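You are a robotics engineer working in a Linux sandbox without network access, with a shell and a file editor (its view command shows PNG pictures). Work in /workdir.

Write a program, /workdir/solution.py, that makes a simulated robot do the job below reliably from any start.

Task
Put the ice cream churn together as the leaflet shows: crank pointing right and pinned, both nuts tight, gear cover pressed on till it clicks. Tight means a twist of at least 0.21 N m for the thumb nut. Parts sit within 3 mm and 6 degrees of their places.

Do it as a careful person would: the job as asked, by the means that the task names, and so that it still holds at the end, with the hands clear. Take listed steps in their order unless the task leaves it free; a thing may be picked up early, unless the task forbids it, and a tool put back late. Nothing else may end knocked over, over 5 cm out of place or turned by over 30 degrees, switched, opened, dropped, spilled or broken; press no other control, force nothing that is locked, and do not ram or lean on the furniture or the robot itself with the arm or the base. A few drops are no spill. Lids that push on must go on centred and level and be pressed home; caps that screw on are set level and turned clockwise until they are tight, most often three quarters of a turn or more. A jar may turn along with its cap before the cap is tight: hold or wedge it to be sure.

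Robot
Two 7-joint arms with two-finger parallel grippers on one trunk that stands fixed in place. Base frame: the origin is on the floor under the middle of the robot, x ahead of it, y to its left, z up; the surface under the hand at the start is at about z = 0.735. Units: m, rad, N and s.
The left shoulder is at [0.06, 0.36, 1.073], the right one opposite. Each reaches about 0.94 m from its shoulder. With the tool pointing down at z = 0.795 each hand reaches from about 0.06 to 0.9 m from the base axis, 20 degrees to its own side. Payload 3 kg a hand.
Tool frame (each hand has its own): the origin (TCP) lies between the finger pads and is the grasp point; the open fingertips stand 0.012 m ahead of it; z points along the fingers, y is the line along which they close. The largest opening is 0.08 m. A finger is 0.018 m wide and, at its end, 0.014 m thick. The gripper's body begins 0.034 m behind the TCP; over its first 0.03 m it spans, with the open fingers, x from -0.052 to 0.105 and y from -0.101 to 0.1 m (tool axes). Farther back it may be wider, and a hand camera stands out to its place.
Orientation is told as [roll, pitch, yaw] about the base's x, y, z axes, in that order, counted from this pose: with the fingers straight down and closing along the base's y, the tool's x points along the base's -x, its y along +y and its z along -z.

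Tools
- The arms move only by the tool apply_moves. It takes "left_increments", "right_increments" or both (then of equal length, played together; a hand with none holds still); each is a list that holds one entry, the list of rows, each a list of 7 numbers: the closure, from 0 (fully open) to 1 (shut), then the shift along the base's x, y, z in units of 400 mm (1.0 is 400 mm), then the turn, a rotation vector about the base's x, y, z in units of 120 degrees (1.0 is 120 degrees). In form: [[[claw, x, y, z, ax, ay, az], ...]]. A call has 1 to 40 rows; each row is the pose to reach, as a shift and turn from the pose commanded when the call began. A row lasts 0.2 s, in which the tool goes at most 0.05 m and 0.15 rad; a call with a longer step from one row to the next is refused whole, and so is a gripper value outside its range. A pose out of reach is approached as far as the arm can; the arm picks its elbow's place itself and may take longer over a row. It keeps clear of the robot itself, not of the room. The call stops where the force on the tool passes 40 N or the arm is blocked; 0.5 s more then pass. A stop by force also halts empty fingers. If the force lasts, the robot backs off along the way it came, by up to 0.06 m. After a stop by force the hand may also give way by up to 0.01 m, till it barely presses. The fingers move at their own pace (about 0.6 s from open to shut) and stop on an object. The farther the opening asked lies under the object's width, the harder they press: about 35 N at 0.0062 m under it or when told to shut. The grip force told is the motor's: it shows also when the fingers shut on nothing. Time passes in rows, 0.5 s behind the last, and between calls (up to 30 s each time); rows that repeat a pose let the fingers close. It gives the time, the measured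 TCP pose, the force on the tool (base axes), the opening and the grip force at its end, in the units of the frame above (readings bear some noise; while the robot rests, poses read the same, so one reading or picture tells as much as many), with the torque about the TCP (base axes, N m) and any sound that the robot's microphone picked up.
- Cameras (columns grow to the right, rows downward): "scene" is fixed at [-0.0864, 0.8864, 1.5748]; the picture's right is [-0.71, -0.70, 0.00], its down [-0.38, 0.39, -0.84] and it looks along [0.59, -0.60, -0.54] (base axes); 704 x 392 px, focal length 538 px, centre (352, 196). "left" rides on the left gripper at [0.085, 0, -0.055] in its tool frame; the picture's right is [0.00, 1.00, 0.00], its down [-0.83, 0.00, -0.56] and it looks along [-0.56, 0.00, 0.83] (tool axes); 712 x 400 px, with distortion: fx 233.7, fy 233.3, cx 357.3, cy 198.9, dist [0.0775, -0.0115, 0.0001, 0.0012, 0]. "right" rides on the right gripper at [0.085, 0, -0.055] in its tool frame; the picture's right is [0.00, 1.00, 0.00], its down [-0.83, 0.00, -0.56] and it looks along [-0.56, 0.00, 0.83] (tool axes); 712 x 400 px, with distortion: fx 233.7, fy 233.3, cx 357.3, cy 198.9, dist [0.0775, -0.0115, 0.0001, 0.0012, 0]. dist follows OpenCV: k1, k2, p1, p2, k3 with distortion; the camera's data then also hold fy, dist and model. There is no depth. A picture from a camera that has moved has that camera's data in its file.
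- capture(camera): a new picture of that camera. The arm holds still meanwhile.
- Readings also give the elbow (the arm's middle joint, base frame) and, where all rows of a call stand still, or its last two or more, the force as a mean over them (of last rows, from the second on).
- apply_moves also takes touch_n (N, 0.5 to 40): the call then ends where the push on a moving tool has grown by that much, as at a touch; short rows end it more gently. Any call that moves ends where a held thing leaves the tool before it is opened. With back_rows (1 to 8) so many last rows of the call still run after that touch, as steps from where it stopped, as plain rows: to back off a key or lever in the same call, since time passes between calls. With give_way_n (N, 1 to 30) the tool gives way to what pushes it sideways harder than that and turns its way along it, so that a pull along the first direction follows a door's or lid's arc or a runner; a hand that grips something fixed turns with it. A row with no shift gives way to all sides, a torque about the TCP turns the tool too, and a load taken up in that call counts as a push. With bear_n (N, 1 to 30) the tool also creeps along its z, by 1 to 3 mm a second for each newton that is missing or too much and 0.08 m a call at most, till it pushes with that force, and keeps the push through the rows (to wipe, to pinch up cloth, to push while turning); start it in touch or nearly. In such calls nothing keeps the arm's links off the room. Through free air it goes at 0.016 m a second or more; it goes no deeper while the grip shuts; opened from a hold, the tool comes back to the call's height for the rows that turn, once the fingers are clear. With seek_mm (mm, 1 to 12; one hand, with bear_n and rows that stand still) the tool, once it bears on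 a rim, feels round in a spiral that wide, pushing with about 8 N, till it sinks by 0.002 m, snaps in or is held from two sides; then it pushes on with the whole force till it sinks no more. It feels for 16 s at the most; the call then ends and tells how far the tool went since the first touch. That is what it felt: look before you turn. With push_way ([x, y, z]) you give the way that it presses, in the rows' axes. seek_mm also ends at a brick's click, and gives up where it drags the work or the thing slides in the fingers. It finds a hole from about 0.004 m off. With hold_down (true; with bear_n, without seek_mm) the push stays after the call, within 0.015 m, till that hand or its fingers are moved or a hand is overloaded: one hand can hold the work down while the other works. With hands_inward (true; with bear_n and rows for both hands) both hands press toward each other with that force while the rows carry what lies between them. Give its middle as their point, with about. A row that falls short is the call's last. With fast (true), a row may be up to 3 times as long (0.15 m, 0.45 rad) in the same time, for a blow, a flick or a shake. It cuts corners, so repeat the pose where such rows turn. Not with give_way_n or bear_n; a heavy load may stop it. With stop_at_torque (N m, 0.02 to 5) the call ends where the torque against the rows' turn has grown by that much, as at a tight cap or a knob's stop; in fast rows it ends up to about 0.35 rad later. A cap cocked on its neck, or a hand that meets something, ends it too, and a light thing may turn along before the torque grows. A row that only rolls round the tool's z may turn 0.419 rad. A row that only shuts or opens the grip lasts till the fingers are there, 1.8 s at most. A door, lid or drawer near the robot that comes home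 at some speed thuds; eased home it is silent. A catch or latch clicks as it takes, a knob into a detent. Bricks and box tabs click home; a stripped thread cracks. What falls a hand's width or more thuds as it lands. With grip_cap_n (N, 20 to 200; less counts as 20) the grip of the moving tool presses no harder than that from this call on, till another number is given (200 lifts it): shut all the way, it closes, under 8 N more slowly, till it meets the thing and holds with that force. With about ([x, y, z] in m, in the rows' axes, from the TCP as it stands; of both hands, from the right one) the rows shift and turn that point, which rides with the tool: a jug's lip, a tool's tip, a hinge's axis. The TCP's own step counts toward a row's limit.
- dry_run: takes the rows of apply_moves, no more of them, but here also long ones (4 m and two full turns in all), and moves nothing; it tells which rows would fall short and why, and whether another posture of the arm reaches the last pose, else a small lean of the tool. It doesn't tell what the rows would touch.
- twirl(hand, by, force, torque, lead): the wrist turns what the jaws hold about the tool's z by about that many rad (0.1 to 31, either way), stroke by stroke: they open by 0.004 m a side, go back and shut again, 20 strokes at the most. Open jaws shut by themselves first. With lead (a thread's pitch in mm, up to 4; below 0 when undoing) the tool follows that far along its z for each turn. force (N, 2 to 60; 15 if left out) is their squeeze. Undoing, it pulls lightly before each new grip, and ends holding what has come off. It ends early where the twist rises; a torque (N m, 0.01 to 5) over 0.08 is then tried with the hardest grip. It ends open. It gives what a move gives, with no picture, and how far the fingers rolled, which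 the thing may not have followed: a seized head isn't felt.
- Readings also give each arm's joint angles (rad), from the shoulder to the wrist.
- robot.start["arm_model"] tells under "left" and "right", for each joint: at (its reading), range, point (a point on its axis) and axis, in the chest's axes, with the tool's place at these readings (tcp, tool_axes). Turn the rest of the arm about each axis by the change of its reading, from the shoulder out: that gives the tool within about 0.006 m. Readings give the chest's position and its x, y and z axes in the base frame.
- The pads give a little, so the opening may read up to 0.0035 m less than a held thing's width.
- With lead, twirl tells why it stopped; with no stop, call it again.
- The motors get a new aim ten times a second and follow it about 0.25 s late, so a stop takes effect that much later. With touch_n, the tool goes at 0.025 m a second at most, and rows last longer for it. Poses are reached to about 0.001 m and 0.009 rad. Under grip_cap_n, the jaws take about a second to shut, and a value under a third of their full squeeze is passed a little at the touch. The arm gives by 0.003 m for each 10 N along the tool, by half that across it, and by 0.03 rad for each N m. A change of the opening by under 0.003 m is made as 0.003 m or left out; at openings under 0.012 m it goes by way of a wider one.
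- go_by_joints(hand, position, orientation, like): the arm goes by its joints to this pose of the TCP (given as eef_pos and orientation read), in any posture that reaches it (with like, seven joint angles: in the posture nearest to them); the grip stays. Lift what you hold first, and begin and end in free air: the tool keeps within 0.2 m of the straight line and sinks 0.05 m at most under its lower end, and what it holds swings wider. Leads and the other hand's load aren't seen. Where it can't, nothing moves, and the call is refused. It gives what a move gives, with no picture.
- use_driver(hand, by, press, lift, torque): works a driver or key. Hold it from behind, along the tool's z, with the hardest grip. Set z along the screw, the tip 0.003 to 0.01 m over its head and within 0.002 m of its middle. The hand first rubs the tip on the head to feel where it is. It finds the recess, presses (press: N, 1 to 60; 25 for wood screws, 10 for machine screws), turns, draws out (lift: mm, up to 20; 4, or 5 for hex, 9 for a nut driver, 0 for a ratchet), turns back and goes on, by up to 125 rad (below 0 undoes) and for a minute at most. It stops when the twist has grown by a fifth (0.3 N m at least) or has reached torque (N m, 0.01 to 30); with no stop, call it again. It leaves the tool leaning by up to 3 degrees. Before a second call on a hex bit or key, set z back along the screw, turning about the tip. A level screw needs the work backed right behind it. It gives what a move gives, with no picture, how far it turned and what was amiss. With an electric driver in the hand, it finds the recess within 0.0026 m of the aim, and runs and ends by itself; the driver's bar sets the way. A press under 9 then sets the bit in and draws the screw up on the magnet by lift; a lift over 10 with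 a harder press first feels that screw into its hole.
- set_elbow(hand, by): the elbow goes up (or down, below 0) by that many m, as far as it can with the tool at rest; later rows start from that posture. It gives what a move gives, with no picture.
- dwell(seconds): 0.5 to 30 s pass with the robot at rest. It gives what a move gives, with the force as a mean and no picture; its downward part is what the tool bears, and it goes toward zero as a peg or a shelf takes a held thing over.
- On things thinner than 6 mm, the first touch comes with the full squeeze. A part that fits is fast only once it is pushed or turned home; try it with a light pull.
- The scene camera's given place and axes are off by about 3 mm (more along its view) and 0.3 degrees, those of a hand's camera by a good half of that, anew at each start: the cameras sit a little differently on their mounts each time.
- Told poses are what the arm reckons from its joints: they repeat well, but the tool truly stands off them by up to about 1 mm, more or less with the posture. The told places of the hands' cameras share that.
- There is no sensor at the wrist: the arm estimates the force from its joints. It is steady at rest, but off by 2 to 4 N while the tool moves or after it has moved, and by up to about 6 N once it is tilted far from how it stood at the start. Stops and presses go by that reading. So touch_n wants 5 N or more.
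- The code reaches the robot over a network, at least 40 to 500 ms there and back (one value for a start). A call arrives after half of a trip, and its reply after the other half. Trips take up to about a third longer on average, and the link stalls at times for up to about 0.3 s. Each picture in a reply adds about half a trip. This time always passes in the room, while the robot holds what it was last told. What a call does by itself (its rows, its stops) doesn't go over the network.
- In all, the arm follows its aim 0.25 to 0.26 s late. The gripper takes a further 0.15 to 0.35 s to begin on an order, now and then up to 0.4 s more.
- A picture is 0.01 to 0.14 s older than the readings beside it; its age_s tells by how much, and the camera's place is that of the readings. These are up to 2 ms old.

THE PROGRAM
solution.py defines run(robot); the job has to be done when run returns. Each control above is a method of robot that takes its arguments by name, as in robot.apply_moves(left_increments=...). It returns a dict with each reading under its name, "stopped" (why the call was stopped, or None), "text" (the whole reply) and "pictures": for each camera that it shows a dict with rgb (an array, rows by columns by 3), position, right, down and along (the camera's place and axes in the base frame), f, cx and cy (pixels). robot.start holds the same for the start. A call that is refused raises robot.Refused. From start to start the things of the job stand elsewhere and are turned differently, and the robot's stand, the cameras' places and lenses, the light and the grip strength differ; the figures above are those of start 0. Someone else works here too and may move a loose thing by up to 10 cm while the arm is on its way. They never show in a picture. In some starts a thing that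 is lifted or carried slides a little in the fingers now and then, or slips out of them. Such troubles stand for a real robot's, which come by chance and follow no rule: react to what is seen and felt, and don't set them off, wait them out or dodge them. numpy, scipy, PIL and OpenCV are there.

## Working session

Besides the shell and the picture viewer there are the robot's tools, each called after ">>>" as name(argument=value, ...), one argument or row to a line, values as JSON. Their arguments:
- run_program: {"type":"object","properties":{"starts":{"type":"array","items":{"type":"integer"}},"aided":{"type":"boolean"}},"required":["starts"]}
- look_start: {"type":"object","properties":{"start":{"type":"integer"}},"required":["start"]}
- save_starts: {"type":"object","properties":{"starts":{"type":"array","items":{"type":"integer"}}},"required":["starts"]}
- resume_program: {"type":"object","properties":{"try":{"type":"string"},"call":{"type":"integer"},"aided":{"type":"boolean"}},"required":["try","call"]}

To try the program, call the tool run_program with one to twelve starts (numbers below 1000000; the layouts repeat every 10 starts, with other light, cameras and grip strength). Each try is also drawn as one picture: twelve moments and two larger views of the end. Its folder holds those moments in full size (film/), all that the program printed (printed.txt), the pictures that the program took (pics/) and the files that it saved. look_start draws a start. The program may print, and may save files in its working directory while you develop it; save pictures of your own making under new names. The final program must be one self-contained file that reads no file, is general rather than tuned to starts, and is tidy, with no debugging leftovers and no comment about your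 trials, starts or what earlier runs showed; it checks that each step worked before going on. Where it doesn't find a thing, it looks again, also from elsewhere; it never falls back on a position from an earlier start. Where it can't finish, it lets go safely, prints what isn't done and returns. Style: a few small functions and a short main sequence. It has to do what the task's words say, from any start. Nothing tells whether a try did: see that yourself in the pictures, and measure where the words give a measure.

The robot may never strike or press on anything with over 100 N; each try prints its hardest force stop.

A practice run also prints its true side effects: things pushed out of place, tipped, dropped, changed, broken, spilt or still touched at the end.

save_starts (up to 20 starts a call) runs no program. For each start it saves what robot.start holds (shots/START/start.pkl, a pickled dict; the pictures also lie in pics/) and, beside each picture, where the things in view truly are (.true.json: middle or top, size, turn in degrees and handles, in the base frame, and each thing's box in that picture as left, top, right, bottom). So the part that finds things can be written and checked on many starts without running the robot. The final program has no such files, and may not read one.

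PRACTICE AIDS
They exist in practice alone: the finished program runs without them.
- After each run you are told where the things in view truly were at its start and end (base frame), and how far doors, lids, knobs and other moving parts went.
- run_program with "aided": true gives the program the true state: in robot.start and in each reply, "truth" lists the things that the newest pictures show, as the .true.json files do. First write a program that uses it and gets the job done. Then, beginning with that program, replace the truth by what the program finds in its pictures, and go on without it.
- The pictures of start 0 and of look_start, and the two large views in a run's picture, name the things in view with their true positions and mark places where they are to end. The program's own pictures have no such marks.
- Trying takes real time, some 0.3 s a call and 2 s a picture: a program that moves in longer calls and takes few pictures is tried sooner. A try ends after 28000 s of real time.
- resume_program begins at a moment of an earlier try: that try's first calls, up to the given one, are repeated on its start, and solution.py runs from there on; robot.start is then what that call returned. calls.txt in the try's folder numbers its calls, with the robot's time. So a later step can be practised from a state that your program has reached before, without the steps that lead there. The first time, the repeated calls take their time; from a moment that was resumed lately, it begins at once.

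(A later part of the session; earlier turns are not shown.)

```bash
cd /workdir; cat src/c_parts.py src/d_arm.py
```

```text
# ---------------------------------------------------------------- parts
# A part's origin is at its foot; its axes are those of the finished churn: x away from the robot, y to the left.

def lying(y, z):
    return pose(0, y, z, pitch=90)


TUB = Shape(
    Tube('wood', 78.2, 85.7, (0, 117)), Tube('wood', 0, 78.3, (0, 14)), Tube('mirror', 41.6, 44.3, (0, 26)),
    *[Box('mirror', (45.4, 79), (-1.5, 1.5), (0, 83), pose(yaw=a)) for a in (61, 119, -61, -119)],
    *[Box('red', (-25.7, 25.7), (81.3, 109), (120, 128), pose(yaw=a)) for a in (0, 180)],
    *[Tube('mirror', 0, 4, (127.9, 148.3), pose(y=y)) for y in (-97, 97)])
CAN = Shape(Tube('mirror', 37, 37.7, (0, 98)), Tube('steel', 35.6, 37.1, (0, 98)), Tube('steel', 0, 35.7, (0, 3)))
DASHER = Shape(
    Tube('mirror', 0, 4.8, (0, 111)), Box('mirror', (-3.5, 3.5), (-3.5, 3.5), (110.9, 126)),
    *[Box('cream', (-33.5, 33.5), (-2.2, 2.2), z, pose(yaw=a)) for a in (0, 90) for z in ((0, 8), (36, 43), (68, 75))],
    *[Box('cream', (26, 33.5), (-2.2, 2.2), (0, 75), pose(yaw=a)) for a in (0, 90, 180, 270)])
LID = Shape(Tube('white', 5.9, 41.5, (0, 10.7)), Tube('white', 5.9, 12.9, (10.6, 22)))
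PACK = Shape(Tube('blue', 47.6, 74, (0, 90.5), pose(-61), arc=55), Tube('white', 0, 11.3, (90.4, 109.5)))
FRAME = Shape(
    Box('red', (-16, 16), (-84.1, 84.1), (0, 8)), Box('red', (-69, 46.5), (-10.6, 10.6), (0, 19)),
    *[Box('red', (-26, 26), (84, 110.8), (0, 8), pose(yaw=a)) for a in (0, 180)],
    Tube('red', 0, 22.8, (0, 20.5)), Tube(None, 0, 18.8, (8, 20.6)),
    Box('steel', (-106, -68.9), (-6, 6), (7, 19)), Tube(None, 0, 2.7, (6.9, 19.1), pose(-96.3)),
    *[Tube(None, 0, r, (-0.1, 8.1), pose(y=y)) for y, r in ((97, 4.5), (-97, 4.5), (0, 5.8))])
NUT = Shape(Tube('brass', 4.5, 13, (5, 18)), Tube('brass', 4.5, 8, (0, 5.1)))
GEAR = Shape(
    Tube('brass', 0, 15, (0, 7.7)), Tube('brass', 0, 9, (7.6, 26)), Box(None, (-3.9, 3.9), (-3.9, 3.9), (-0.1, 26.1)),
    *[Box('brass', (-17.5, 17.5), (-1, 1), (0, 7.7), pose(yaw=22.5 * i + 3)) for i in range(8)])
COVER = Shape(Tube('black', 0, 19, (0, 4.1)), Tube('black', 0, 22.6, (4, 23)), Tube('black', 0, (22.6, 21.2), (23, 24.5)))
CRANK = Shape(
    Tube('red', 0, 12.4, (-16, 0), lying(0, 12.4)), Box(None, (-16.1, 0.1), (-6.5, 6.5), (5.9, 18.9)),
    Box('red', (-12.5, -4.5), (-70, -10), (5.9, 18.9)),
    *[Tube('brown', 0, r, x, lying(-70, 12.4)) for r, x in ((12, (-60, -25)), ((12, 8.6), (-25, -14.5)), (8.6, (-14.5, -2)))])
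PIN = Shape(Tube('mirror', 0, (0.8, 2), (0, 4.5)), Tube('mirror', 0, 2, (4.4, 20.4)), Tube('brass', 0, 7, (20.3, 35.8)))
HOLDER = Shape(Tube('brown', 0, 17, (0, 4)), Tube('brown', 0, 10.8, (3.9, 19.6)))
LEAFLET = Shape(Box('paper', (0, 2), (-210, 210), (0, 297), pose(pitch=27)))
HAND = Shape(
    Box('hand', (-22, 22), (-102, 102), (34, 110)), Box('hand', (-32, 32), (-102, 102), (55, 110)),
    Box('hand', (-112, -72), (-16, 16), (44, 86)), Box('hand', (-85, -20), (-10, 10), (65, 100)),
    Box('hand', (30, 54), (-18, 18), (44, 83)), Tube('hand', 0, 48, (110, 200)), Box('hand', (-40, 40), (-90, 90), (110, 170)))


@cache
def fingers(opening):
    return Shape(*[Box('hand', (-wide, wide), (opening / 2, opening / 2 + thick), z, pose(yaw=a)) for a in (0, 180)
                   for wide, thick, z in ((9.5, 14, (-12, 0)), (11, 17, (0, 12)), (11, 23, (12, 24)), (11, 29, (24, 40)))])


class PadOutlines:
    """The edges of the open pads that stand out best in the hand's camera."""
    low, high = np.zeros(3), np.ones(3)
    corners = np.array([[-6.05, 43.26, -11.94], [-7.21, 50.39, -11.09], [-9.46, 49.04, 4.66], [8.91, 48.39, 5.28],
                        [10.13, 43.12, 4.5]])

    def edges(self, eye):
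        e = np.vstack([line(0.9 * a + 0.1 * b, 0.1 * a + 0.9 * b, 0.7)
                       for c in (self.corners, self.corners * [1, -1, 1]) for a, b in zip(c, c[1:])])
        return e[:, :3], e[:, 3:]

    def hides(self, points, eye):
        return np.zeros(len(points), bool)


UPRIGHT, SIDE, OVER = (0, 0), (90, 0), (180, 0)  # ways to lie on the table, as pitch and roll


@dataclass(eq=False)
class Part:
    name: str
    shape: Shape
    period: int = 360         # the turn after which it is the same again; 0 for round parts
    parent: 'Part' = None     # what it goes onto
    seat: np.ndarray = None   # where it comes to rest there
    entry: tuple = ()         # the shift from that place to where it stands free
    catch: float = 0          # once it is this near to its seat, nothing can hold it up
    pinches: tuple = ()       # where it can be held: a pose with y from pad to pad, the width there, and a cost
    rests: tuple = (UPRIGHT,)  # the ways in which it can lie
    sway: tuple = ()          # one of these ways, and a tilt from which it drops into it
    base: object = None       # the part or the arm that carries it
    local: np.ndarray = None  # its pose there, or in the room
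    figure: Figure = None     # how it lies on the table
    lost: bool = True
    tumbled: bool = False     # whether it may lie in another way than it did

    @property
    def pose(self):
        return self.base.pose @ self.local if self.base else self.local

    @pose.setter
    def pose(self, T):
        self.local = inv(self.base.pose) @ T if self.base else T

    @property
    def body(self):
        return self.shape, self.pose

    @property
    def middle(self):
        return moved(self.pose, self.shape.middle)

    @property
    def mounted(self):
        return isinstance(self.base, Part)

    def target(self, off=0.0):
        """Its seat in the room, or a pose so far out along the way to it."""
        return self.parent.pose @ self.seat @ pose(*off * unit(np.array(self.entry)))

    def short(self):
        """How far it still is from its seat along that way."""
        return (inv(self.target()) @ self.pose)[:3, 3] @ unit(np.array(self.entry))

    def hand_to(self, base):
        T, self.base = self.pose, base
        self.pose = T

    def lose(self):
        self.hand_to(None)
        self.lost = self.tumbled = True

    def settle(self):
        """Takes the part to rest on its seat, but for the play that it has there."""
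        off = pose() if self.lost else inv(self.target()) @ self.pose
        self.base, self.lost = self.parent, False
        self.local = self.seat @ pose(*off[:2, 3], 0, wrap(yaw_of(off), self.period) if self.period else 0)

    def turns(self):
        return np.array([pose(yaw=a) for a in range(0, 360, self.period or 15)])


def across(z, width, yaws=(0,), cost=0.0, x=0.0, y=0.0):
    return [(pose(x, y, z, yaw), width, cost) for yaw in yaws]


def churn():
    """The parts in the order of the leaflet."""
    any_way, all_round = (UPRIGHT, SIDE, OVER), range(0, 180, 15)
    tub = Part('tub', TUB, 180)
    can = Part('can', CAN, 0, tub, pose(z=14), (0, 0, 104), 8, across(85, 76) + across(50, 76, cost=2), (UPRIGHT, SIDE))
    dasher = Part('dasher', DASHER, 90, can, pose(z=4), (0, 0, 96), 20,
                  across(117, 9) + across(99, 10, (30, 45, 60), 2), (UPRIGHT, (-45, 90)))
    lid = Part('lid', LID, 0, can, pose(z=91), (0, 0, 41), 4.5, across(16, 26))
    packs = [Part('pack', PACK, 360, tub, pose(yaw=a) @ pose(61, 0, 14), (0, 0, 104), 9, across(101, 22.5, all_round),
                  (UPRIGHT, SIDE, (-90, 0))) for a in (0, 180)]
    frame = Part('frame', FRAME, 360, tub, pose(z=128), (0, 0, 21), 6,
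                 across(11, 21, x=-37) + across(11, 21, cost=2, x=-58) + across(13, 12, cost=8, x=-82))
    nuts = [Part('nut', NUT, 0, frame, pose(0, y, 15.5), (0, 0, 6), 3, across(12, 27) + across(8, 27, cost=2),
                 (*any_way, (45, 0)), (SIDE, 18)) for y in (97, -97)]
    gear = Part('gear', GEAR, 90, frame, pose(z=8), (0, 0, 13), 5,
                across(18.5, 17.5, all_round[:6]) + across(4, 35, cost=4), (UPRIGHT, (115, 0), OVER), (UPRIGHT, 43))
    cover = Part('cover', COVER, 0, frame, pose(z=16.5), (0, 0, 18), 7, across(15, 45) + across(10, 45, cost=2),
                 any_way, (SIDE, 12))
    crank = Part('crank', CRANK, 360, frame, pose(-70, 0, 0.6), (-39, 0, 0), 4,
                 across(12.4, 9, [90], 0, -8.5, -27) + across(12.4, 24, [0], 2, -50, -70), any_way)
    pin = Part('pin', PIN, 0, frame, pose(-96.3, 0, -0.5), (0, 0, 21), 10, across(28.5, 14), (SIDE, OVER), (SIDE, 24))
    return [tub, can, dasher, lid, *packs, frame, *nuts, gear, cover, crank, pin]


# ---------------------------------------------------------------- arms

CAMERA = pose(-85, 0, 55, 90, 0, 145.77)  # where it is meant to sit on the hand
GIVE = np.array([0.2, 0.2, 0.65])         # how far the tool stays behind the arm's aim, for each N on it


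class Setback(Exception):
    """A step went wrong and may be tried again."""


class Arm:
    """One arm. A hand's pose has its origin at the TCP, z up the fingers and the camera toward -x."""

    def __init__(self, robot, side):
        self.robot, self.side, self.sign = robot, side, 1 if side == 'left' else -1
        self.shoulder, self.home = np.array([60, 360 * self.sign, 1073]), pose(470, 400 * self.sign, 1060)
        self.opening, self.bias, self.heard = 80, np.zeros(3), False
        self.read(robot.start)
        self.calibrate(robot.start['pictures'][side])

    def read(self, reply):
        position, angles, width, self.joints, self.force = (np.array(reply[f'{self.side}_{name}']) for name in (
            'eef_pos', 'orientation', 'gripper_width', 'joint angles', 'ft_force'))
        self.pose = pose(*1000 * position + self.bias, *np.degrees(angles[::-1]))
        self.reply, self.width, self.wrist = reply, 1000 * width, np.degrees(self.joints[6])
        self.heard |= 'heard' in reply

    def locate(self, picture):
        """Takes the hand's pose from that of its camera; in free air the arm's aim is there too."""
        H = View(picture).pose @ inv(CAMERA)
        self.bias += H[:3, 3] - self.pose[:3, 3]
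        self.pose = self.aim = H

    def calibrate(self, picture):
        """Finds how the camera truly sits from the outlines of the open finger pads, and how it shows the table."""
        self.locate(picture)
        view, H = View(picture), self.pose
        guesses = [H @ pose(d, 0, -d) @ inv(H) for d in (0, 3, -3)]
        fits = [(g, *fit([(PadOutlines(), g @ H)], [view], H, (1.5, 1.5, 1.5, 0, 0, 0))) for g in guesses]
        guess, motion, _ = max(fits, key=lambda f: f[2])
        self.fix = inv(view.pose) @ inv(motion @ guess) @ view.pose
        table = np.array(list(product(range(540, 900, 6), range(-400, 500, 6), [TABLE])))
        pixels = view.image[view.pixels(table[view.inside(view.project(table))])]
        self.green = np.median(tints(pixels), axis=0) - [0, 0, 0.05]

    def look(self):
        picture = self.robot.capture(camera=self.side)['pictures'][self.side]
        self.locate(picture)
        return View(picture, self.fix, self.green, [(fingers(round(self.width) - 2), self.pose @ pose(z=-1))])

    # -------- reach

    def bearing(self, H):
        away = H[..., :2, 3] - self.shoulder[:2]
        return np.degrees(np.arctan2(away[..., 1], away[..., 0]))

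    def slack(self, H):
        """How much farther the arm could stretch at these poses."""
        x, y, z = np.einsum('...ji,...j->i...', H[..., :3, :3], self.shoulder - H[..., :3, 3])
        return 719 - np.hypot(z - 207, np.hypot(x, y) - 88)

    def strain(self, H):
        """What it costs to stand at these poses: little in the middle of the arm's ranges, infinite beyond them."""
        turn, slack = wrap(yaw_of(H) - self.bearing(H) + 45 * self.sign), self.slack(H)
        lean = np.degrees(np.arccos(H[..., 2, 2].clip(-1, 1)))
        across = -self.sign * (H[..., 1, 3] + 207 * H[..., 1, 2])  # how far the wrist is on the other arm's side
        beyond = (slack < 7) | (np.abs(turn) > 150 - lean / 2) | (lean > 51) | (np.abs(H[..., 2, 1]) > 0.27) | (across > 170)
        cost = np.abs(turn - 45 * self.sign) / 120 + (30 - slack).clip(0) / 12 + lean / 32 + across.clip(0) / 100
        return np.where(beyond, np.inf, cost)

    def drawn_in(self, H):
        while self.slack(H) < 2:
            H = pose(*unit(self.shoulder - H[:3, 3])) @ H
        return H

    # -------- moving

    def numbers(self, H, wrist):
        """x, y, z, yaw, pitch and roll; the yaw is counted so that the last joint is within half a turn of `wrist`."""
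        roll, pitch, yaw = Rotation.from_matrix(H[:3, :3]).as_euler('xyz', degrees=True)
        middle = self.bearing(H) + wrist * self.sign
        return np.array([*H[:3, 3], middle + wrap(yaw - middle), pitch, roll])

    def path(self, goal, step=35):
        start = self.numbers(self.aim, self.wrist)
        end = self.numbers(goal, self.wrist if apart(self.aim, goal)[1] < 10 else -45)
        count = int(max(np.linalg.norm(end[:3] - start[:3]) / step, np.linalg.norm(end[3:] - start[3:]) / 7)) + 1
        return [pose(*n) for n in np.linspace(start, end, count + 1)[1:]]

    def row(self, H):
        turn = Rotation.from_matrix(H[:3, :3] @ self.aim[:3, :3].T).as_rotvec(degrees=True)
        return np.r_[1 - self.opening / 80, (H[:3, 3] - self.aim[:3, 3]) / 400, turn / 120].tolist()

    def play(self, path, **options):
        """Runs one call along the poses; tells why it ended early, if it did."""
        try:
            self.read(self.robot.apply_moves(**{self.side + '_increments': [[self.row(H) for H in path]]}, **options))
        except self.robot.Refused as refusal:
            raise Setback(refusal) from None
        stop = self.reply['stopped'] or next((key for key in self.reply if 'out of reach' in key), None)
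        self.aim = self.pose if stop else path[-1]
        return stop

    def move(self, goal, step=35, **options):
        """Goes straight to the pose, or as nearly as the arm reaches, by `step` mm a row."""
        path = [self.drawn_in(H) for H in self.path(goal, step)]
        turn = sum(apart(A, B)[1] for A, B in zip(path, path[1:]))
        for piece in np.array_split(path, int(max(len(path) / 39, turn / 140)) + 1):
            stop = self.play(piece, **options)
            if stop:
                return stop

    def go(self, goal, step, **options):
        stop = self.move(goal, step, **options)
        if stop:
            raise Setback(stop)

    def rise(self, height, step):
        self.go(pose(z=height) @ self.aim, step)

    def lower(self, goal):
        """Comes down the last bit by feel; it may touch just short of the pose."""
        if self.move(goal, 4, touch_n=8) and apart(self.pose, goal)[0] > 3.5:
            raise Setback('the hand has met something')

    def bear(self, way, force, **options):
        """Pushes that way with a force, and keeps it up."""
        if not self.play([self.aim] * 10, bear_n=force, push_way=way.tolist(), **options):
            self.aim = pose(*way * np.clip(-self.force @ way, 0, force) * GIVE) @ self.pose

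    def untwist(self):
        """Takes the arm's usual posture, at its home."""
        with suppress(self.robot.Refused):
            self.read(self.robot.go_by_joints(hand=self.side, position=(self.home[:3, 3] / 1000).tolist(),
                                              orientation=[0, 0, 0], like=[0, -0.4, 0, 2.4, 0, 1.1, 0]))
        self.aim = self.pose

    def twirl(self, **options):
        self.read(self.robot.twirl(hand=self.side, **options))
        self.aim, self.opening = self.pose, min(80, self.width)
        return self.reply['stopped'] or ''

    def set_jaws(self, opening):
        self.opening = min(80, opening)
        self.play([self.aim])
```

```bash
cd /workdir; cat src/e_plan.py src/f_bench.py
```

```text
# ---------------------------------------------------------------- planning

PICK_GAP, PUT_GAP = 16, 6  # by how much the jaws stand wider than the part
DEPTHS = [(0, 3, 0), (0, 8, 0.2), (5, 8, 3), (-5, 8, 3)]  # the TCP's x and z from the pinch, and what that costs


@cache
def hand_points(width, gap, finger_room, hand_room):
    """Points round the hand and all that its fingers sweep, with that much room beside the fingers and round the rest."""
    tips = fingers(min(80, width + gap)).skin(2.5, finger_room)[0]
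    tips = tips[(np.abs(tips[:, 1]) > min(80, width + gap) / 2 + 4) & (tips[:, 2] > -12.1)]
    closed = fingers(width + 3).skin(2.5)[0]
    body, normals = HAND.skin(7, hand_room)
    return np.vstack([tips, closed[closed[:, 2] < 10], body[normals[:, 2] < 0.5]]).astype(np.float32)


@cache
def grips_on(part):
    """The hand's poses on a part that keep clear of it, at any lean and depth; their widths; their costs."""
    found = []
    for (pinch, width, cost), lean, flip, (x, z, more) in product(part.pinches, range(-180, 180, 6), (0, 180), DEPTHS):
        G = pinch @ pose(pitch=lean) @ pose(x, 0, z, flip)
        points = moved(G, hand_points(width, PICK_GAP, 0, 3))
        points = points[((points > part.shape.low - 1) & (points < part.shape.high + 1)).all(axis=1)]
        if not len(points) or part.shape.distance(points).min() > 0.5:
            found.append((G, width, cost + more))
    return [np.array(column) for column in zip(*found)]


class Relief:
    """The heights of things over the table, on a grid of 2 mm."""

    def __init__(self, bodies):
        self.top = np.full((500, 900), TABLE + 0.5)
        for shape, T in bodies:
            points = moved(T, shape.cloud)
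            np.maximum.at(self.top, self.cells(points), points[:, 2])

    def cells(self, points):
        return ((points[:, 0] - 300) / 2).astype(int).clip(0, 499), ((points[:, 1] + 900) / 2).astype(int).clip(0, 899)

    def risk(self, H, width, gap):
        """What it costs to lower a hand to this pose: nothing with room to spare, infinite if it would hit."""
        for cost, rooms in ((np.inf, (0, 4)), (2, (2, 8)), (0.7, (4, 14))):
            points = moved(H, hand_points(width, gap, *rooms))
            if (points[:, 2] < self.top[self.cells(points)]).any():
                return cost
        return 0


@dataclass
class Plan:
    arm: Arm
    grip: np.ndarray  # the hand's pose on the part
    width: float      # between the fingers
    end: np.ndarray   # the part's pose where it goes
    final: bool       # whether that is its seat


class Planner:
    """Chooses the arm and the grip for a part's next move."""

    def __init__(self, arms, part, relief):
        self.arms, self.part, self.relief = arms, part, relief
        self.grips, self.widths, self.costs = grips_on(part)
        self.starts = part.pose @ part.turns()
        self.picks = self.stances(self.starts, PICK_GAP)

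    def stances(self, places, gap):
        """The costs of holding the part at these poses, by place, arm and grip."""
        hands = places[:, None] @ self.grips
        costs = np.stack([arm.strain(hands) for arm in self.arms], 1) + self.costs / 2
        for place, grip in np.argwhere(np.isfinite(costs).any(axis=1)):
            costs[place, :, grip] += self.relief.risk(hands[place, grip], self.widths[grip], gap)
        return costs

    def best(self, ends, puts, finals):
        """The cheapest move to one of the ends, of which so many are the seat; None if there is none."""
        total = self.picks.min(axis=0) + puts.min(axis=0)
        arm, grip = np.unravel_index(total.argmin(), total.shape)
        if total[arm, grip] < np.inf:
            turn, end = self.part.turns()[self.picks[:, arm, grip].argmin()], puts[:, arm, grip].argmin()
            return Plan(self.arms[arm], turn @ self.grips[grip], self.widths[grip], ends[end] @ inv(turn), end < finals)

    @cached_property
    def seats(self):
        home, out = (self.part.target(off) @ self.part.turns() for off in (0, np.linalg.norm(self.part.entry)))
        return home, np.maximum(self.stances(home, PUT_GAP), self.stances(out, PUT_GAP))

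    def layovers(self, spots):
        """Poses in which the part can be let go at the spots, the costs of that, and of taking it up as it then lies."""
        places = [(T @ pose(yaw=yaw), cost) for T, cost in spots for yaw in range(0, 360, 30)]
        places, costs = (np.array(column) for column in zip(*places))
        ends, puts, picks = [], [], {}
        for (pitch, roll), tilt in [(rest, 0) for rest in self.part.rests] + [self.part.sway] * bool(self.part.sway):
            ends.append(places @ self.part.shape.resting(pitch + tilt, roll))
            stances = self.stances(ends[-1], PICK_GAP)
            puts.append((stances + costs[:, None, None] + bool(pitch) + 2 * bool(tilt), picks.setdefault((pitch, roll), stances)))
        return np.concatenate(ends), *np.concatenate(puts, axis=1)

    def aside(self, spots):
        return self.best(*self.layovers(spots)[:2], 0)

    def direct(self):
        return self.best(*self.seats, len(self.seats[0]))

    def roundabout(self, spots):
        """The first of up to four moves that take the part to its seat by way of the table."""
        (seats, mounts), (ends, puts, picks) = self.seats, self.layovers(spots)
        onward = mounts.min(axis=0)
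        for _ in range(3):
            via = puts + 4 + (picks + onward).min(axis=(1, 2), keepdims=True)
            onward = np.minimum(onward, via.min(axis=0))
        return self.best(np.concatenate([seats, ends]), np.concatenate([mounts, via]), len(seats))


# ---------------------------------------------------------------- what stands where

class Bench:
    def __init__(self):
        self.parts, self.leaflet, self.holder = churn(), Part('leaflet', LEAFLET), Part('holder', HOLDER, 0)
        self.tub, self.pin = self.parts[0], self.parts[-1]

    def bodies(self, *but):
        known = [p for p in [*self.parts, self.holder] if not (self.tub if p.mounted else p).lost]
        return [p.body for p in known if p not in but]

    def obstacles(self, *but):
        """What the hands keep clear of: the churn too while it is lost."""
        more = [self.leaflet] * (not self.leaflet.lost) + self.whole(self.tub) * self.tub.lost
        return self.bodies(*but) + [p.body for p in more if p.local is not None]

    def whole(self, part):
        """A part with all that is mounted on it."""
        return [part] + [p for p in self.parts if p.mounted and part is self.tub]

    def loose(self):
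        return [p for p in self.parts if not p.base and not p.lost]

    def missing(self):
        return sorted((p for p in self.parts if p.lost), key=lambda p: -p.shape.size)

    def movable(self):
        """What may be set aside; the pin stays in its holder, as it can't stand alone."""
        return [p for p in self.loose() if p is not self.tub and not (p is self.pin and p.pose[2, 2] > 0.9)]

    def bounds(self, part, rest, near):
        """The lowest and the highest x, y and yaw at which a part is looked for."""
        turn = {TUB: 100, LEAFLET: 45}.get(part.shape, 360)
        if part is self.pin and rest == UPRIGHT and not self.holder.lost:
            return [(*self.holder.pose[:2, 3] + off, 0) for off in (-2, 2)]
        if near is None:
            return (NEAR, RIGHT, -turn), (FAR, LEFT, turn)
        return (*near[:2] - 40, -turn), (*near[:2] + 40, turn)

    def find(self, part, views, near=None):
        """Searches the table, or the place round a point, for a part in the ways in which it may lie."""
        part.lost, found = True, []
        others = self.bodies()
        masks = [view.open_pixels(others) for view in views]

        def weigh(figure, place):
            part.pose, wide = figure.at(place), 1.5 + figure.radius / 25
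            motion, quality = fit([p.body for p in self.whole(part)], views, pose(*place[:2], TABLE),
                                  (wide, wide, 0, 0, 0, 4), others)
            place = figure.place(motion @ part.pose)
            score = figure.score(place[None], views, masks)[0][0]
            if quality > 0.36 and score > 0.25:
                found.append((quality + score, figure, place))

        for rest in {UPRIGHT, *part.rests * part.tumbled}:
            figure = Figure(part.shape, part.period, *rest)
            places = figure.search(views, masks, *self.bounds(part, rest, near))
            for place in places[figure.score(places, views, masks)[0] > 0.22]:
                weigh(figure, place)
        if found:
            _, figure, place = max(found, key=itemgetter(0))
            for turn in (-18, -9, 9, 18) * bool(figure.period):
                weigh(figure, place + (0, 0, turn))
            _, part.figure, place = max(found, key=itemgetter(0))
            part.pose, part.lost = part.figure.at(place), False
            if part is self.pin and self.holder.lost:
                self.holder.pose, self.holder.lost = part.pose, False

    def check(self, view):
        """Marks the loose parts as lost that the view shows to be gone from their places; tells whether any are."""
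        loose = self.loose()
        for part in loose:
            things = self.whole(part)
            others = self.bodies(*things)
            score, shown = part.figure.score(part.figure.place(part.pose)[None], [view], [view.open_pixels(others)])
            if shown > 0.4 and score < 0.15:
                if fit([p.body for p in things], [view], part.pose, (1, 1, 0, 0, 0, 0), others)[1] < 0.35:
                    part.lose()
        return any(part.lost for part in loose)

    def measure(self, part, views, spread):
        """Refines a part's pose, within a spread along and about the room's axes; tells how well its edges fit."""
        motion, quality = fit([part.body], views, pose(*part.middle), spread, self.bodies(part))
        part.pose = motion @ part.pose
        return quality

    def measure_lean(self, part, views):
        """Lets a part lean on something where the views show that to fit clearly better."""
        flat, leaning = (fit([part.body], views, pose(*part.middle), spread, self.bodies(part))
                         for spread in ((1, 1, 0, 0, 0, 2), (2, 2, 3, 7, 7, 3)))
        part.pose = (leaning if leaning[1] > flat[1] + 0.1 else flat)[0] @ part.pose

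    def measure_bore(self, gear, view):
        """Turns the gear by whole teeth till its square bore lies as the view shows."""
        top = gear.pose @ pose(z=26)
        gear.pose = max((gear.pose @ pose(yaw=22.5 * i) for i in (0, 1, -1, 2)),
                        key=lambda T: fit([(GEAR, T)], [view], top, (0.3, 0.3, 0, 0, 0, 1), within=7)[1])

    def measure_churn(self, view, part):
        """Refines where the tub and all that is on it stand, from the edges near a part's seat."""
        built, centre = self.whole(self.tub), pose(*part.target()[:3, 3])
        motion, quality = fit([p.body for p in built], [view], centre, (2, 2, 0.6, 0, 0, 1), self.bodies(*built),
                              max(60, 15 + part.shape.size))
        if quality < 0.3:
            self.tub.lose()
            raise Setback('the churn is not where it was')
        self.tub.pose = self.tub.figure.at(self.tub.figure.place(motion @ self.tub.pose))

    def measure_held(self, part, view):
        """Follows a held part that has slid or swung between the fingers; tells how well its edges fit."""
        hand, others = part.base.pose, self.bodies(part)

        def tried(guess, spread):
            start = hand @ guess @ inv(hand) @ part.pose
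            motion, quality = fit([(part.shape, start)], [view], hand, spread, others)
            return quality, motion @ start

        still = best = tried(pose(), (0.4, 0.2, 0.4, 0, 0.3, 0.3))
        swings = [pose(z=z, pitch=pitch) for z in (0, -6) for pitch in range(-48, 49, 12)]
        for guess in swings if still[0] < 0.35 else [pose()]:
            slid = tried(guess, (1.5, 0.4, 3, 1, 3.5, 2.5))
            best = slid if slid[0] > max(best[0], still[0] + 0.08) else best
        quality, part.pose = best
        return quality

    def free_spots(self, part, *more):
        """A few places on the table with room round them, each with its cost."""
        near = cKDTree(np.vstack([moved(T, shape.cloud[::5])[:, :2] for shape, T in [*self.obstacles(part), *more]]))
        spots = np.array(list(product(range(600, 801, 25), range(-375, 551, 25))))
        rooms = near.query(spots)[0] - part.shape.size / 2
        costs = np.linalg.norm(spots - part.middle[:2], axis=1) / 300 + (90 - rooms).clip(0) / 25 + (675 - spots[:, 0]).clip(0) / 75
        found = []
        for i in np.argsort(costs):
            if rooms[i] > 15 and len(found) < 4 and all(np.linalg.norm(spots[i] - T[:2, 3]) > 80 for T, _ in found):
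                found.append((pose(*spots[i], TABLE), costs[i]))
        return found
```

```bash
cd /workdir; cat src/g_job.py
```

```text
# ---------------------------------------------------------------- the job

WORK_SPOT = pose(722, 80, TABLE)  # where both arms reach all over the tub
LOOKOUTS = [[pose(600, 400, 1000), pose(790, 280, 1000), pose(600, -60, 1000), pose(790, -200, 1000)],
            [pose(700, 520, 1000, -40), pose(780, 100, 1020, 40), pose(560, 200, 1000), pose(700, -380, 1000, 40),
             pose(780, -10, 1020, -40), pose(560, -220, 1000)]]
MISSES = [(0, 0, 0), (0, 0, 0), (1, 0, 1), (-1, 0, -1), (0, 1, 0), (0, -1, 0)]
THREAD, NUT_TRAVEL, NUT_TORQUE = 1.25, 7.5, 0.35


class Job:
    def __init__(self, robot):
        self.arms, self.bench = [Arm(robot, 'left'), Arm(robot, 'right')], Bench()
        self.taken_from = None

    # -------- moving and looking

    def travel(self, arm, goal):
        """Sends the other arm home, then goes over the goal; an empty arm whose elbow has swung out goes by its home."""
        for one in sorted(self.arms, key=lambda one: one is arm):
            twisted = one.opening > 0 and np.abs(one.joints[[0, 2]]).max() > 1.2
            if twisted or one is not arm and apart(one.aim, one.home)[0] > 5:
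                self.cruise(one, one.home)
            if twisted:
                one.untwist()
        self.cruise(arm, goal)

    def cruise(self, arm, goal):
        """Rises, with its load, clear of all that stands, and goes over the goal."""
        parts = [p for p in self.bench.parts if p.local is not None]
        points = np.vstack([hand_points(80, 0, 0, 4)] + [moved(p.local, p.shape.cloud) for p in parts if p.base is arm])
        depth = -min((points @ H[2, :3]).min() for H in [arm.aim, *arm.path(goal)])
        tops = [moved(p.pose, p.shape.cloud)[:, 2].max() for p in parts if p.base is not arm]
        height = max(tops + [TABLE + 150]) + 14 + depth
        if arm.aim[2, 3] < height:
            arm.rise(height - arm.aim[2, 3], 25)
        arm.go(pose(z=max(0, height - goal[2, 3])) @ goal, 35)

    def look(self, arm):
        """A picture that shows nothing to have moved."""
        view = arm.look()
        if self.bench.check(view):
            raise Setback('something has been moved')
        return view

    def close_views(self, point, height):
        """Pictures of a point from three sides, with the hand at that height or as near to it as there is room."""
        arm, relief, views = self.arms[int(point[1] < 50)], Relief(self.bench.obstacles()), []
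        arm.opening = 80
        for turn in (-70, 0, 70):
            H = arm.drawn_in(pose(*point[:2], height, arm.bearing(pose(*point)) + turn - 20 * arm.sign) @ pose(-25))
            while relief.risk(pose(z=-15) @ H, 80, 0):
                H = pose(z=15) @ H
            self.travel(arm, H)
            arm.go(H, 15)
            views.append(arm.look())
        return views

    def seek(self, part):
        """Looks closely for a part near the place where it is thought to be."""
        part.lose()
        views = self.close_views(part.middle, TABLE + part.shape.high[2] + 55)
        self.bench.find(part, views, part.middle)
        if not part.lost:
            self.bench.measure_lean(part, views)

    def survey(self):
        """Looks over the table, and again from elsewhere, till no part is lost."""
        bench, views = self.bench, []
        for lookouts in LOOKOUTS:
            for H in lookouts if bench.missing() else ():
                arm = self.arms[int(H[1, 3] < 50)]
                arm.opening = 80
                self.travel(arm, H)
                views.append(arm.look())
                bench.check(views[-1])
            missing = bench.missing()
            for part in missing + [bench.leaflet] * bench.leaflet.lost:
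                bench.find(part, views)
            for part in missing:
                if part.tumbled and not part.lost and part is not bench.tub:
                    self.seek(part)

    # -------- taking and putting

    def approach(self, arm, part, grip):
        """Brings the open fingers round the part, measuring it on the way."""
        planned, H, turn = part.pose, part.pose @ grip, 2 * bool(part.figure.period)
        self.travel(arm, arm.drawn_in(pose(*H[:2, 3], TABLE + 200, yaw_of(H))))
        views = [self.look(arm)]
        self.bench.measure(part, views, (2, 2, 0, 0, 0, turn))
        self.cruise(arm, part.pose @ grip)
        arm.go(pose(z=40) @ part.pose @ grip, 15)
        views.append(self.look(arm))
        if self.bench.measure(part, views, (1, 1, 0, 0, 0, turn)) < 0.35:
            part.lose()
        if part.shape is GEAR and part.figure.period < 360:
            self.bench.measure_bore(part, views[-1])
        if part.lost or np.any(np.array(apart(planned, part.pose)) > (6, 10)):
            raise Setback(f'the {part.name} is not where it was')
        arm.go(pose(z=22) @ part.pose @ grip, 9)
        arm.lower(part.pose @ grip)

    def take(self, part, plan):
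        arm = plan.arm
        arm.opening = min(80, plan.width + PICK_GAP)
        self.approach(arm, part, plan.grip)
        arm.set_jaws(0)
        if abs(arm.width - plan.width) > 3:
            part.lose()
            raise Setback(f'the {part.name} is not in the grip')
        self.taken_from = part.pose
        part.hand_to(arm)
        part.local[1, 3] -= (part.local @ plan.grip)[1, 3]  # the closing fingers have centred it
        arm.rise(25, 6)

    def hover(self, part, place):
        """Brings the held part to a pose; gives a picture from there, which tells how it now lies in the hand."""
        arm = part.base
        arm.go(place @ inv(part.local), 15)
        view = arm.look()
        self.must_hold(part)
        self.bench.measure_held(part, view)
        return view

    @staticmethod
    def must_hold(part):
        if part.base.width < 3:
            raise Setback(f'the {part.name} has slipped')

    @staticmethod
    def let_go(part, base):
        arm = part.base
        arm.move(arm.pose, 4)
        part.hand_to(base)
        arm.set_jaws(arm.width + PUT_GAP)
        arm.rise(30, 8)

    def put_down(self, part, place):
        arm = part.base
        self.travel(arm, place @ inv(part.local))
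        self.hover(part, pose(z=30) @ place)
        arm.go(pose(z=20) @ place @ inv(part.local), 6)
        arm.move(pose(z=-6) @ place @ inv(part.local), 2, touch_n=6)
        self.let_go(part, None)
        self.seek(part)

    def set_aside(self, part, *taken):
        """Moves a part to a free spot that is clear of the (shape, pose) pairs too."""
        plan = Planner(self.arms, part, Relief(self.bench.obstacles(part))).aside(self.bench.free_spots(part, *taken))
        if not plan:
            raise Setback(f'the {part.name} is in the way')
        self.take(part, plan)
        self.put_down(part, plan.end)

    def next_move(self, part, *without):
        planner = Planner(self.arms, part, Relief(self.bench.obstacles(part, *without)))
        return planner.direct() or planner.roundabout(self.bench.free_spots(part))

    def make_room(self, part):
        """Sets aside a neighbour that keeps the hand from a part."""
        near = sorted(set(self.bench.movable()) - {part}, key=lambda p: np.linalg.norm(p.middle - part.middle))
        for i, neighbour in enumerate(near[:5]):
            if self.next_move(part, *near[:i + 1]):
                return self.set_aside(neighbour)
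        part.lose()
        raise Setback(f'no way to take the {part.name}')

    # -------- the steps

    def fetch(self, tub):
        """Slides the tub to where it is worked on, after clearing its way; tells whether it is there."""
        if apart(tub.pose, WORK_SPOT)[0] < 12:
            return True
        way = [pose(*p, yaw_of(tub.pose)) for p in np.linspace(tub.pose[:3, 3], WORK_SPOT[:3, 3], 5)]
        for part in self.bench.movable():
            points = moved(part.pose, part.shape.cloud)[:, :2]
            if min(np.linalg.norm(points - T[:2, 3], axis=1).min() for T in way[1:]) < 116:
                return self.set_aside(part, *[(TUB, T) for T in way])
        self.pull(tub)

    def pull(self, tub):
        """Slides the tub by its rim, gripped where the pull also turns it square."""
        relief, options = Relief(self.bench.obstacles()), []
        shift, turn = WORK_SPOT[:2, 3] - tub.pose[:2, 3], np.radians(-yaw_of(tub.pose))
        for arm, angle, flip in product(self.arms, range(0, 360, 5), (90, -90)):
            grip = pose(yaw=angle) @ pose(82, 0, 108, flip)
            lever = (tub.pose @ grip)[:2, 3] - tub.pose[:2, 3]
            miss = abs(lever[0] * shift[1] - lever[1] * shift[0] - 60 ** 2 * turn) - 0.2 * lever @ shift
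            cost = arm.strain(tub.pose @ grip) + arm.strain(WORK_SPOT @ grip)
            options.append((miss / 200 + cost + relief.risk(tub.pose @ grip, 14, PICK_GAP), arm, grip))
        _, arm, grip = min(options, key=lambda option: option[0])
        arm.opening = 30
        self.approach(arm, tub, grip)
        tub.lose()
        arm.set_jaws(0)
        arm.go(WORK_SPOT @ grip, 6)
        arm.set_jaws(30)
        arm.rise(70, 12)

    def mount(self, part):
        """Makes one move that brings a part nearer to its seat; tells whether it sits there."""
        if part.lost:
            return self.inspect(part, self.close_views(part.target()[:3, 3], TABLE + 220))
        plan = self.next_move(part)
        if not plan:
            return self.make_room(part)
        turn = inv(part.target()) @ plan.end
        self.take(part, plan)
        if not plan.final:
            return self.put_down(part, plan.end)
        self.insert(part, turn)
        self.let_go(part, part.parent)
        return self.inspect(part, [plan.arm.look()])

    def insert(self, part, turn):
        """Brings the held part gently to its seat; where it catches, it looks and aims anew."""
        arm, depth = part.base, np.linalg.norm(part.entry)
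        self.travel(arm, part.target(depth) @ turn @ inv(part.local))
        for x, y, yaw in MISSES:
            self.bench.measure_churn(self.hover(part, pose(z=22) @ part.target(depth) @ turn), part)
            miss = pose(0, 1.3 * x, 1.3 * y) if part.entry[0] else pose(1.3 * x, 1.3 * y, 0, 180 * yaw / part.shape.size)
            grip, arm.heard = miss @ turn @ inv(part.local), False
            arm.go(part.target(depth + 3) @ grip, 4)
            arm.move(part.target(-4) @ grip, 1 + depth / 70, touch_n=6)
            if self.push_home(part):
                return
            arm.go(part.target(depth + 3) @ grip, 3)
        self.bench.tub.lose()
        raise Setback(f'the {part.name} does not go in')

    def push_home(self, part):
        """Pushes lightly and gives way sideways while the part gets on; tells whether it is home."""
        arm, way, short = part.base, (part.target() - part.target(1))[:3, 3], np.inf
        while part.short() < short - 1 and short > 1:
            short = part.short()
            self.must_hold(part)
            arm.bear(way, 8, give_way_n=1.5)
        if part.shape is not COVER or part.short() > part.catch:
            return part.short() < part.catch
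        for force in (20, 32):
            if not arm.heard:
                arm.bear(way, force)
        return arm.heard

    def inspect(self, part, views):
        """Makes sure by pictures that the part sits on its seat."""
        least = 0.45 if part.lost else 0.3
        part.settle()
        if self.bench.measure(part, views, (0.7, 0.7, 0, 0, 0, 1.5 * bool(part.period))) < least:
            part.lose()
            raise Setback(f'the {part.name} is not on its seat')
        return True

    def tighten(self, nut):
        """Runs the nut down its stud till the twist has risen and a picture shows it down."""
        hands = pose(*nut.pose[:3, 3] + 17 * UP) @ nut.turns()
        arm = min(self.arms, key=lambda arm: arm.strain(hands).min())
        H, stop, down = hands[arm.strain(hands).argmin()], '', nut.seat[2, 3] - NUT_TRAVEL
        arm.opening = 43
        self.travel(arm, H)
        for _ in range(9):
            arm.go(pose(z=30) @ H, 8)
            view = arm.look()
            self.bench.measure_churn(view, nut)
            if self.bench.measure(nut, [view], (0.2, 0.2, 3, 0, 0, 0)) < 0.3:
                nut.lose()
                break
            if 'twist' in stop and nut.local[2, 3] < down + 2:
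                return True
            arm.lower(pose(*nut.pose[:3, 3] + 17 * UP, yaw_of(H)))
            stop = arm.twirl(by=31, lead=THREAD, torque=NUT_TORQUE)
            run = THREAD * abs(arm.reply['fingers rolled']) / 2 / np.pi
            nut.local = pose(*nut.seat[:2, 3], max(down, nut.local[2, 3] - run))
            arm.rise(30, 8)
        raise Setback('the nut does not go down')

    def advance(self, part):
        """Does the next thing that a part needs; tells whether it is done."""
        if part is self.bench.tub:
            return self.fetch(part)
        return (part.mounted or self.mount(part)) and (part.shape is not NUT or self.tighten(part))

    # -------- setbacks

    def recover(self):
        """Empties the hands: what is still held goes back to where it was taken, what has slipped is lost."""
        for part in self.bench.parts:
            if part.base in self.arms and part.base.width > 3:
                with suppress(Setback):
                    self.put_down(part, self.taken_from)
            if part.base in self.arms:
                part.lose()
        for arm in self.arms:
            if arm.opening == 0:
                arm.set_jaws(arm.width + 10)

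    def achieve(self, part):
        """Works on a part till it is done; tells whether it is."""
        for _ in range(12):
            try:
                self.survey()
                if self.bench.tub.lost:
                    raise Setback('the tub is nowhere to be seen')
                if self.advance(part):
                    return True
            except Setback as setback:
                print(f'{part.name}: {setback}')
                self.recover()
        return False

    def park(self):
        for arm in self.arms:
            with suppress(Setback):
                self.cruise(arm, arm.home)


def run(robot):
    job = Job(robot)
    parts = job.bench.parts
    for i, part in enumerate(parts):
        if not job.achieve(part):
            print('Not done:', ', '.join(p.name for p in parts[i:]))
            break
    job.park()
```

```bash
cd /workdir; cat dev/mk.sh dev/res.sh; echo ------; cat dev/h1.py; echo ------; cat dev/ls.py; echo -----; cat dev/lv.py; echo ----; cat dev/sum.py; ls dev; cat dev/log.py 2>/dev/null
```

```text
#!/bin/bash
cd /workdir; cat src/*.py dev/aid.py - > solution.py
#!/bin/bash
# res.sh STATEFILE < run code
cd /workdir; (python3 dev/st.py $1; cat -) | dev/mk.sh
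------
# replay measure_held on the first hover of each take: python3 dev/h1.py names run...
exec(open('/workdir/dev/lv.py').read())
import warnings; warnings.filterwarnings('ignore')
f=lambda v:'('+' '.join('%4.1f'%x for x in v)+')'
def tilt(T): return np.degrees(np.arccos(np.clip(T[2,2],-1,1)))
def held_cases(r):
    prev=None
    for rec in recs(r):
        k=next((i for i,p in enumerate(rec[7]) if p[3]=='Arm'),None)
        if k is not None and k!=prev: yield rec,k
        prev=k
def bench_at(rec):
    B=Bench(); hand=R(); hand.pose=rec[2]
    for p,(a,T,lost,b) in zip(B.parts,rec[7]):
        p.lost=lost; p.base={'Arm':hand,'Part':p.parent}.get(b)
        if T is not None: p.pose=T
    return B
if __name__=='__main__':
  for r in sys.argv[2:]:
    for rec,k in held_cases(r):
        B=bench_at(rec); p=B.parts[k]
        if sys.argv[1]!='all' and p.name not in sys.argv[1]: continue
        v=getview(r,rec[0]); H=rec[2]; T0=p.pose
        ts=[t for t in rec[6] or [] if NAMES.get(t['name'])==p.name]
        if not ts: continue
        t=min(ts,key=lambda t:np.linalg.norm(np.array(t['centre'])*1000-p.middle)); err=lambda:(np.array(t['centre'])*1000-p.middle)@H[:3,:3]
        e0=err(); q=B.measure_held(p,v)
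        print(r[-10:],rec[0],p.name,'q%.2f'%q,'err',f(e0),'->',f(err()),'turn',f(nums(inv(H)@p.pose@inv(T0)@H)[3:]),'tilt %d: %.0f->%.0f'%(t['tilt'],tilt(T0),tilt(p.pose)),'lean %.0f'%nums(H)[4])
------
# load a saved state offline: job=load('027',171)
exec(open('/workdir/dev/lv.py').read())
import warnings; warnings.filterwarnings('ignore')
def load(run,n):
    _,i,ps,ar=pickle.load(open(rundir(run)+f'/state_{n}.pkl','rb'))
    r=R(); r.start=pickle.load(open('/workdir/runs/020_start40/survey.pkl','rb'))[1]
    cal=Arm.calibrate; Arm.calibrate=lambda s,p:0; job=Job(r); Arm.calibrate=cal; B=job.bench
    for p,(T,m,lost,tip,tu) in zip(B.parts+[B.leaflet,B.holder],ps): p.local,p.base,p.lost,p.figure,p.tumbled=T,p.parent if m else None,lost,tip and Figure(p.shape,p.period,*tip),tu
    return job
-----
exec(open('/workdir/dev/sv.py').read())
def rundir(r): return glob.glob(f'/workdir/runs/{r}*')[0]
def recs(r): return pickle.load(open(rundir(r)+'/views.pkl','rb'))
def pics(r): return sorted([f for f in glob.glob(rundir(r)+'/pics/*.png') if not os.path.basename(f).startswith('000')],key=lambda f:int(os.path.basename(f).split('_')[0]))
def getview(r,n):
    R_=recs(r); i=[x[0] for x in R_].index(n); _,side,H,fix,green,w,tr,parts=R_[i]
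    path=pics(r)[i-len(R_)][:-4]; d=json.load(open(path+'.json')); d['rgb']=np.array(Image.open(path+'.png').convert('RGB'))
    v=View(d,fix,green,[(fingers(round(w)-2),H@pose(z=-1))]); v.hand=H; v.parts=parts; v.truth=tr
    v.bodies=[(SH[a],T) for a,T,lost,b in parts if not lost]
    return v
def show(r,ns,box=(0,0,712,400),S=1,cols=2,over=False):
    ims=[]
    for n in ns:
        v=getview(r,n); ims.append(overlay(v,v.bodies,S,box=box,maxw=2000) if over else cv2.resize(v.image[box[1]:box[3],box[0]:box[2]],None,fx=S,fy=S,interpolation=cv2.INTER_CUBIC).clip(0,255).astype(np.uint8))
    mont(ims,'/tmp/m.png',cols)
----
# summary of runs: python3 dev/sum.py RUNPREFIX
import sys,glob,re
for d in sorted(glob.glob('/workdir/runs/'+sys.argv[1]+'*')):
    print('##',d.split('/')[-1])
    try: lines=open(d+'/log.txt').read().split('\n')
    except Exception: continue
    for l in lines:
        bad=any(k in l for k in ('RECOVER','CHECK','PUT DOWN','OFFSET','LOST','limit','left the','reach','blocked','heard','UNTWIST','LAID')) and 'snap' not in l
        m=re.search(r'q(\d\.\d+)',l)
        if m and float(m.group(1))<0.4: bad=True
        m=re.search(r'true-est \(([^)]*)\) yaw (\S+) tilt (\d+)/(\d+)',l)
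        if m and (max(abs(float(x)) for x in m.group(1).split())>float(sys.argv[2] if len(sys.argv)>2 else 2.6) or abs(int(m.group(3))-int(m.group(4)))>2) and not ('crank' in l and 'tilt 4' in l): bad=True
        m=re.search(r'held \w+ q\S+ d \(([^)]*)\)',l)
        if m and max(abs(float(x)) for x in m.group(1).split())>1.8: bad=True
        if bad: print(l[:150].replace('<run_path>.Setback: ',''))
    print('   bears:',sum('BEAR 8' in l for l in lines),'hovers:',sum(' held ' in l for l in lines),'last',[l for l in lines if '=====' in l][-1])
aid.py
base0.py
base1.py
bundle.py
c1.py
cal.py
camtools.py
drop.py
ed.py
exp.py
f1.py
h1.py
ls.py
lv.py
mk.sh
mont.py
p1.py
p2.py
res.sh
shapes0.py
shots.py
st.py
sum.py
sv.py
t1.py
t2.py
t3.py
t4.py
t5.py
t6.py
t7.py
t8.py
tail.sh
tr.py
vt.py
x1.py
```

```bash
cd /workdir; python3 dev/sum.py 033 | cut -c1-220 | tail -150
```

```text
## 033_start1
#67   held dasher q0.70 d (0.2 -0.1 -1.1 2.1 0.3 0.3) true-est (-1.1 -0.2 0.8) yaw 0 tilt 0/0
#110   held pack q0.64 d (-0.5 -0.0 0.2 2.0 -2.1 -0.0) true-est (-0.6 0.4 -2.7) yaw 0 tilt 2/2
#157   held frame q0.65 d (-0.1 -0.0 -1.1 -0.0 2.0 0.1) true-est (-2.6 0.3 0.9) yaw 0 tilt 2/2
#256 RECOVER the gear is not where it was
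#319   meas crank q0.39 d (0.2 -2.2 0.0 -0.7) true-est (-1.8 2.8 -3.0) yaw 0 tilt 4/0
#340   OFFSET (0.3 -0.6 2.7)
   bears: 0 hovers: 12 last #319 ===== pin t=1078 cpu 106
## 033_start3
#20 PUT DOWN nut (625.0 275.0 735.0) tilt 0
#106   OFFSET (-0.4 0.3 2.9)
#164   held pack q0.59 d (-0.9 -0.1 -4.6 1.2 -2.7 -0.1) true-est (0.5 -0.5 0.3) yaw -0 tilt 2/3
#181   meas frame q0.60 d (0.1 -0.6 0.0 0.0) true-est (-2.7 -1.6 -0.3) yaw 0 tilt 0/0
#196   meas frame q0.63 d (-0.4 -0.2 0.0 -0.1) true-est (-2.9 -1.5 -0.3) yaw 0 tilt 0/0
#219   OFFSET (-0.1 0.0 2.9)
#248     l (625.1 275.1 775.5 -14.7 0.4 0.3) F (-0.9 -2.5 0.7) w0.0 the held thing left the tool 
#248 RECOVER stopped in row 5 (left hand): the held thing left the tool; the commanded pose is now the measured one
#316 RECOVER the gear is not where it was
#350   held cover q0.48 d (1.9 0.1 -1.5 0.5 2.7 -0.4) true-est (-1.0 -1.1 1.9) yaw 0 tilt 0/3
#393   held pin q0.62 d (0.3 0.0 0.5 -0.1 4.6 0.1) true-est (2.0 -0.4 0.4) yaw 0 tilt 0/5
#399   held pin q0.55 d (0.0 -0.0 0.1 0.0 0.0 0.0) true-est (2.3 0.6 -0.4) yaw 0 tilt 5/0
#405   held pin q0.60 d (0.0 0.0 0.0 0.0 0.0 0.0) true-est (2.5 0.3 -0.5) yaw 0 tilt 4/0
#411   held pin q0.65 d (0.0 0.0 0.0 0.0 0.0 0.0) true-est (1.6 0.4 -0.5) yaw 0 tilt 4/0
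#417   held pin q0.62 d (0.0 0.0 -0.0 0.0 0.0 0.0) true-est (2.3 0.2 -0.1) yaw 0 tilt 4/0
#423   held pin q0.59 d (0.0 -0.0 0.0 0.0 0.0 0.0) true-est (2.5 0.3 -0.5) yaw 0 tilt 4/0
#427 RECOVER the pin does not go in
#427 PUT DOWN pin (624.4 -65.8 735.0) tilt 0
#431   held pin q0.39 d (-0.1 0.0 -0.2 0.0 0.0 0.0) true-est (0.5 1.2 0.7) yaw 0 tilt 4/0
#459 find tub wide LOST
#473 find tub wide LOST
#473 RECOVER the tub is nowhere to be seen
#483 find tub wide LOST
#491 UNTWIST left (0.9 -0.7 -0.9 2.5 -0.6 1.2 0.4)
#498 find tub wide LOST
#498 RECOVER the tub is nowhere to be seen
#508 find tub wide LOST
#522 find tub wide LOST
#522 RECOVER the tub is nowhere to be seen
#532 find tub wide LOST
#546 find tub wide LOST
#546 RECOVER the tub is nowhere to be seen
   bears: 0 hovers: 21 last #379 ===== pin t=1073 cpu 142
## 033_start5
#20 PUT DOWN nut (600.0 200.0 735.0) tilt 0
#207     l (599.3 201.5 870.2 -29.4 0.1 0.1) F (0.5 0.5 -0.7) w0.0 the held thing left the tool 
#207 RECOVER stopped in row 5 (left hand): the held thing left the tool; the commanded pose is now the measured one
#344   held cover q0.58 d (0.8 0.1 -1.0 0.5 2.7 -0.4) true-est (0.5 -0.7 1.2) yaw 0 tilt 0/3
#376   OFFSET (1.8 -1.2 1.3)
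#390   held pin q0.72 d (1.0 -0.1 -1.7 -0.0 -2.7 -0.1) true-est (-0.8 -2.7 1.4) yaw 0 tilt 0/3
#396   held pin q0.68 d (0.1 -0.0 0.0 -0.0 0.0 -0.0) true-est (-1.1 -2.6 2.2) yaw 0 tilt 4/0
#402   held pin q0.65 d (0.1 0.0 -0.0 -0.0 0.0 -0.0) true-est (-0.6 -2.8 1.9) yaw 0 tilt 5/1
#408   held pin q0.64 d (0.0 0.0 -0.1 -0.0 0.0 -0.0) true-est (-1.1 -3.2 2.4) yaw 0 tilt 5/0
#414   held pin q0.66 d (0.1 -0.0 0.0 -0.0 0.0 -0.0) true-est (-1.2 -2.6 2.0) yaw 0 tilt 5/1
#420   held pin q0.70 d (0.1 0.0 0.1 -0.0 0.0 -0.0) true-est (-1.4 -2.5 2.1) yaw 0 tilt 5/0
#424 RECOVER the pin does not go in
#424 PUT DOWN pin (624.0 -64.0 735.0) tilt 0
#428   held pin q0.73 d (0.0 0.0 -0.0 -0.0 0.0 -0.0) true-est (-1.2 -3.2 2.0) yaw 0 tilt 5/0
#445 find pin near (646.3 -26.2 742.4) yaw 63 tilt 90 true-est (9.7 16.2 0.6) yaw 0 tilt 90/90
#456 find tub wide LOST
#470 find tub wide LOST
#470 RECOVER the tub is nowhere to be seen
#480 find tub wide LOST
#494 find tub wide LOST
#494 RECOVER the tub is nowhere to be seen
#504   OFFSET (0.0 2.4 -1.0)
#504 find tub wide LOST
#512 UNTWIST left (2.2 0.5 -2.4 2.5 0.4 1.1 -0.4)
#519 find tub wide LOST
#519 RECOVER the tub is nowhere to be seen
#529 find tub wide LOST
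#543 find tub wide LOST
#543 RECOVER the tub is nowhere to be seen
   bears: 3 hovers: 21 last #376 ===== pin t=1204 cpu 135
```

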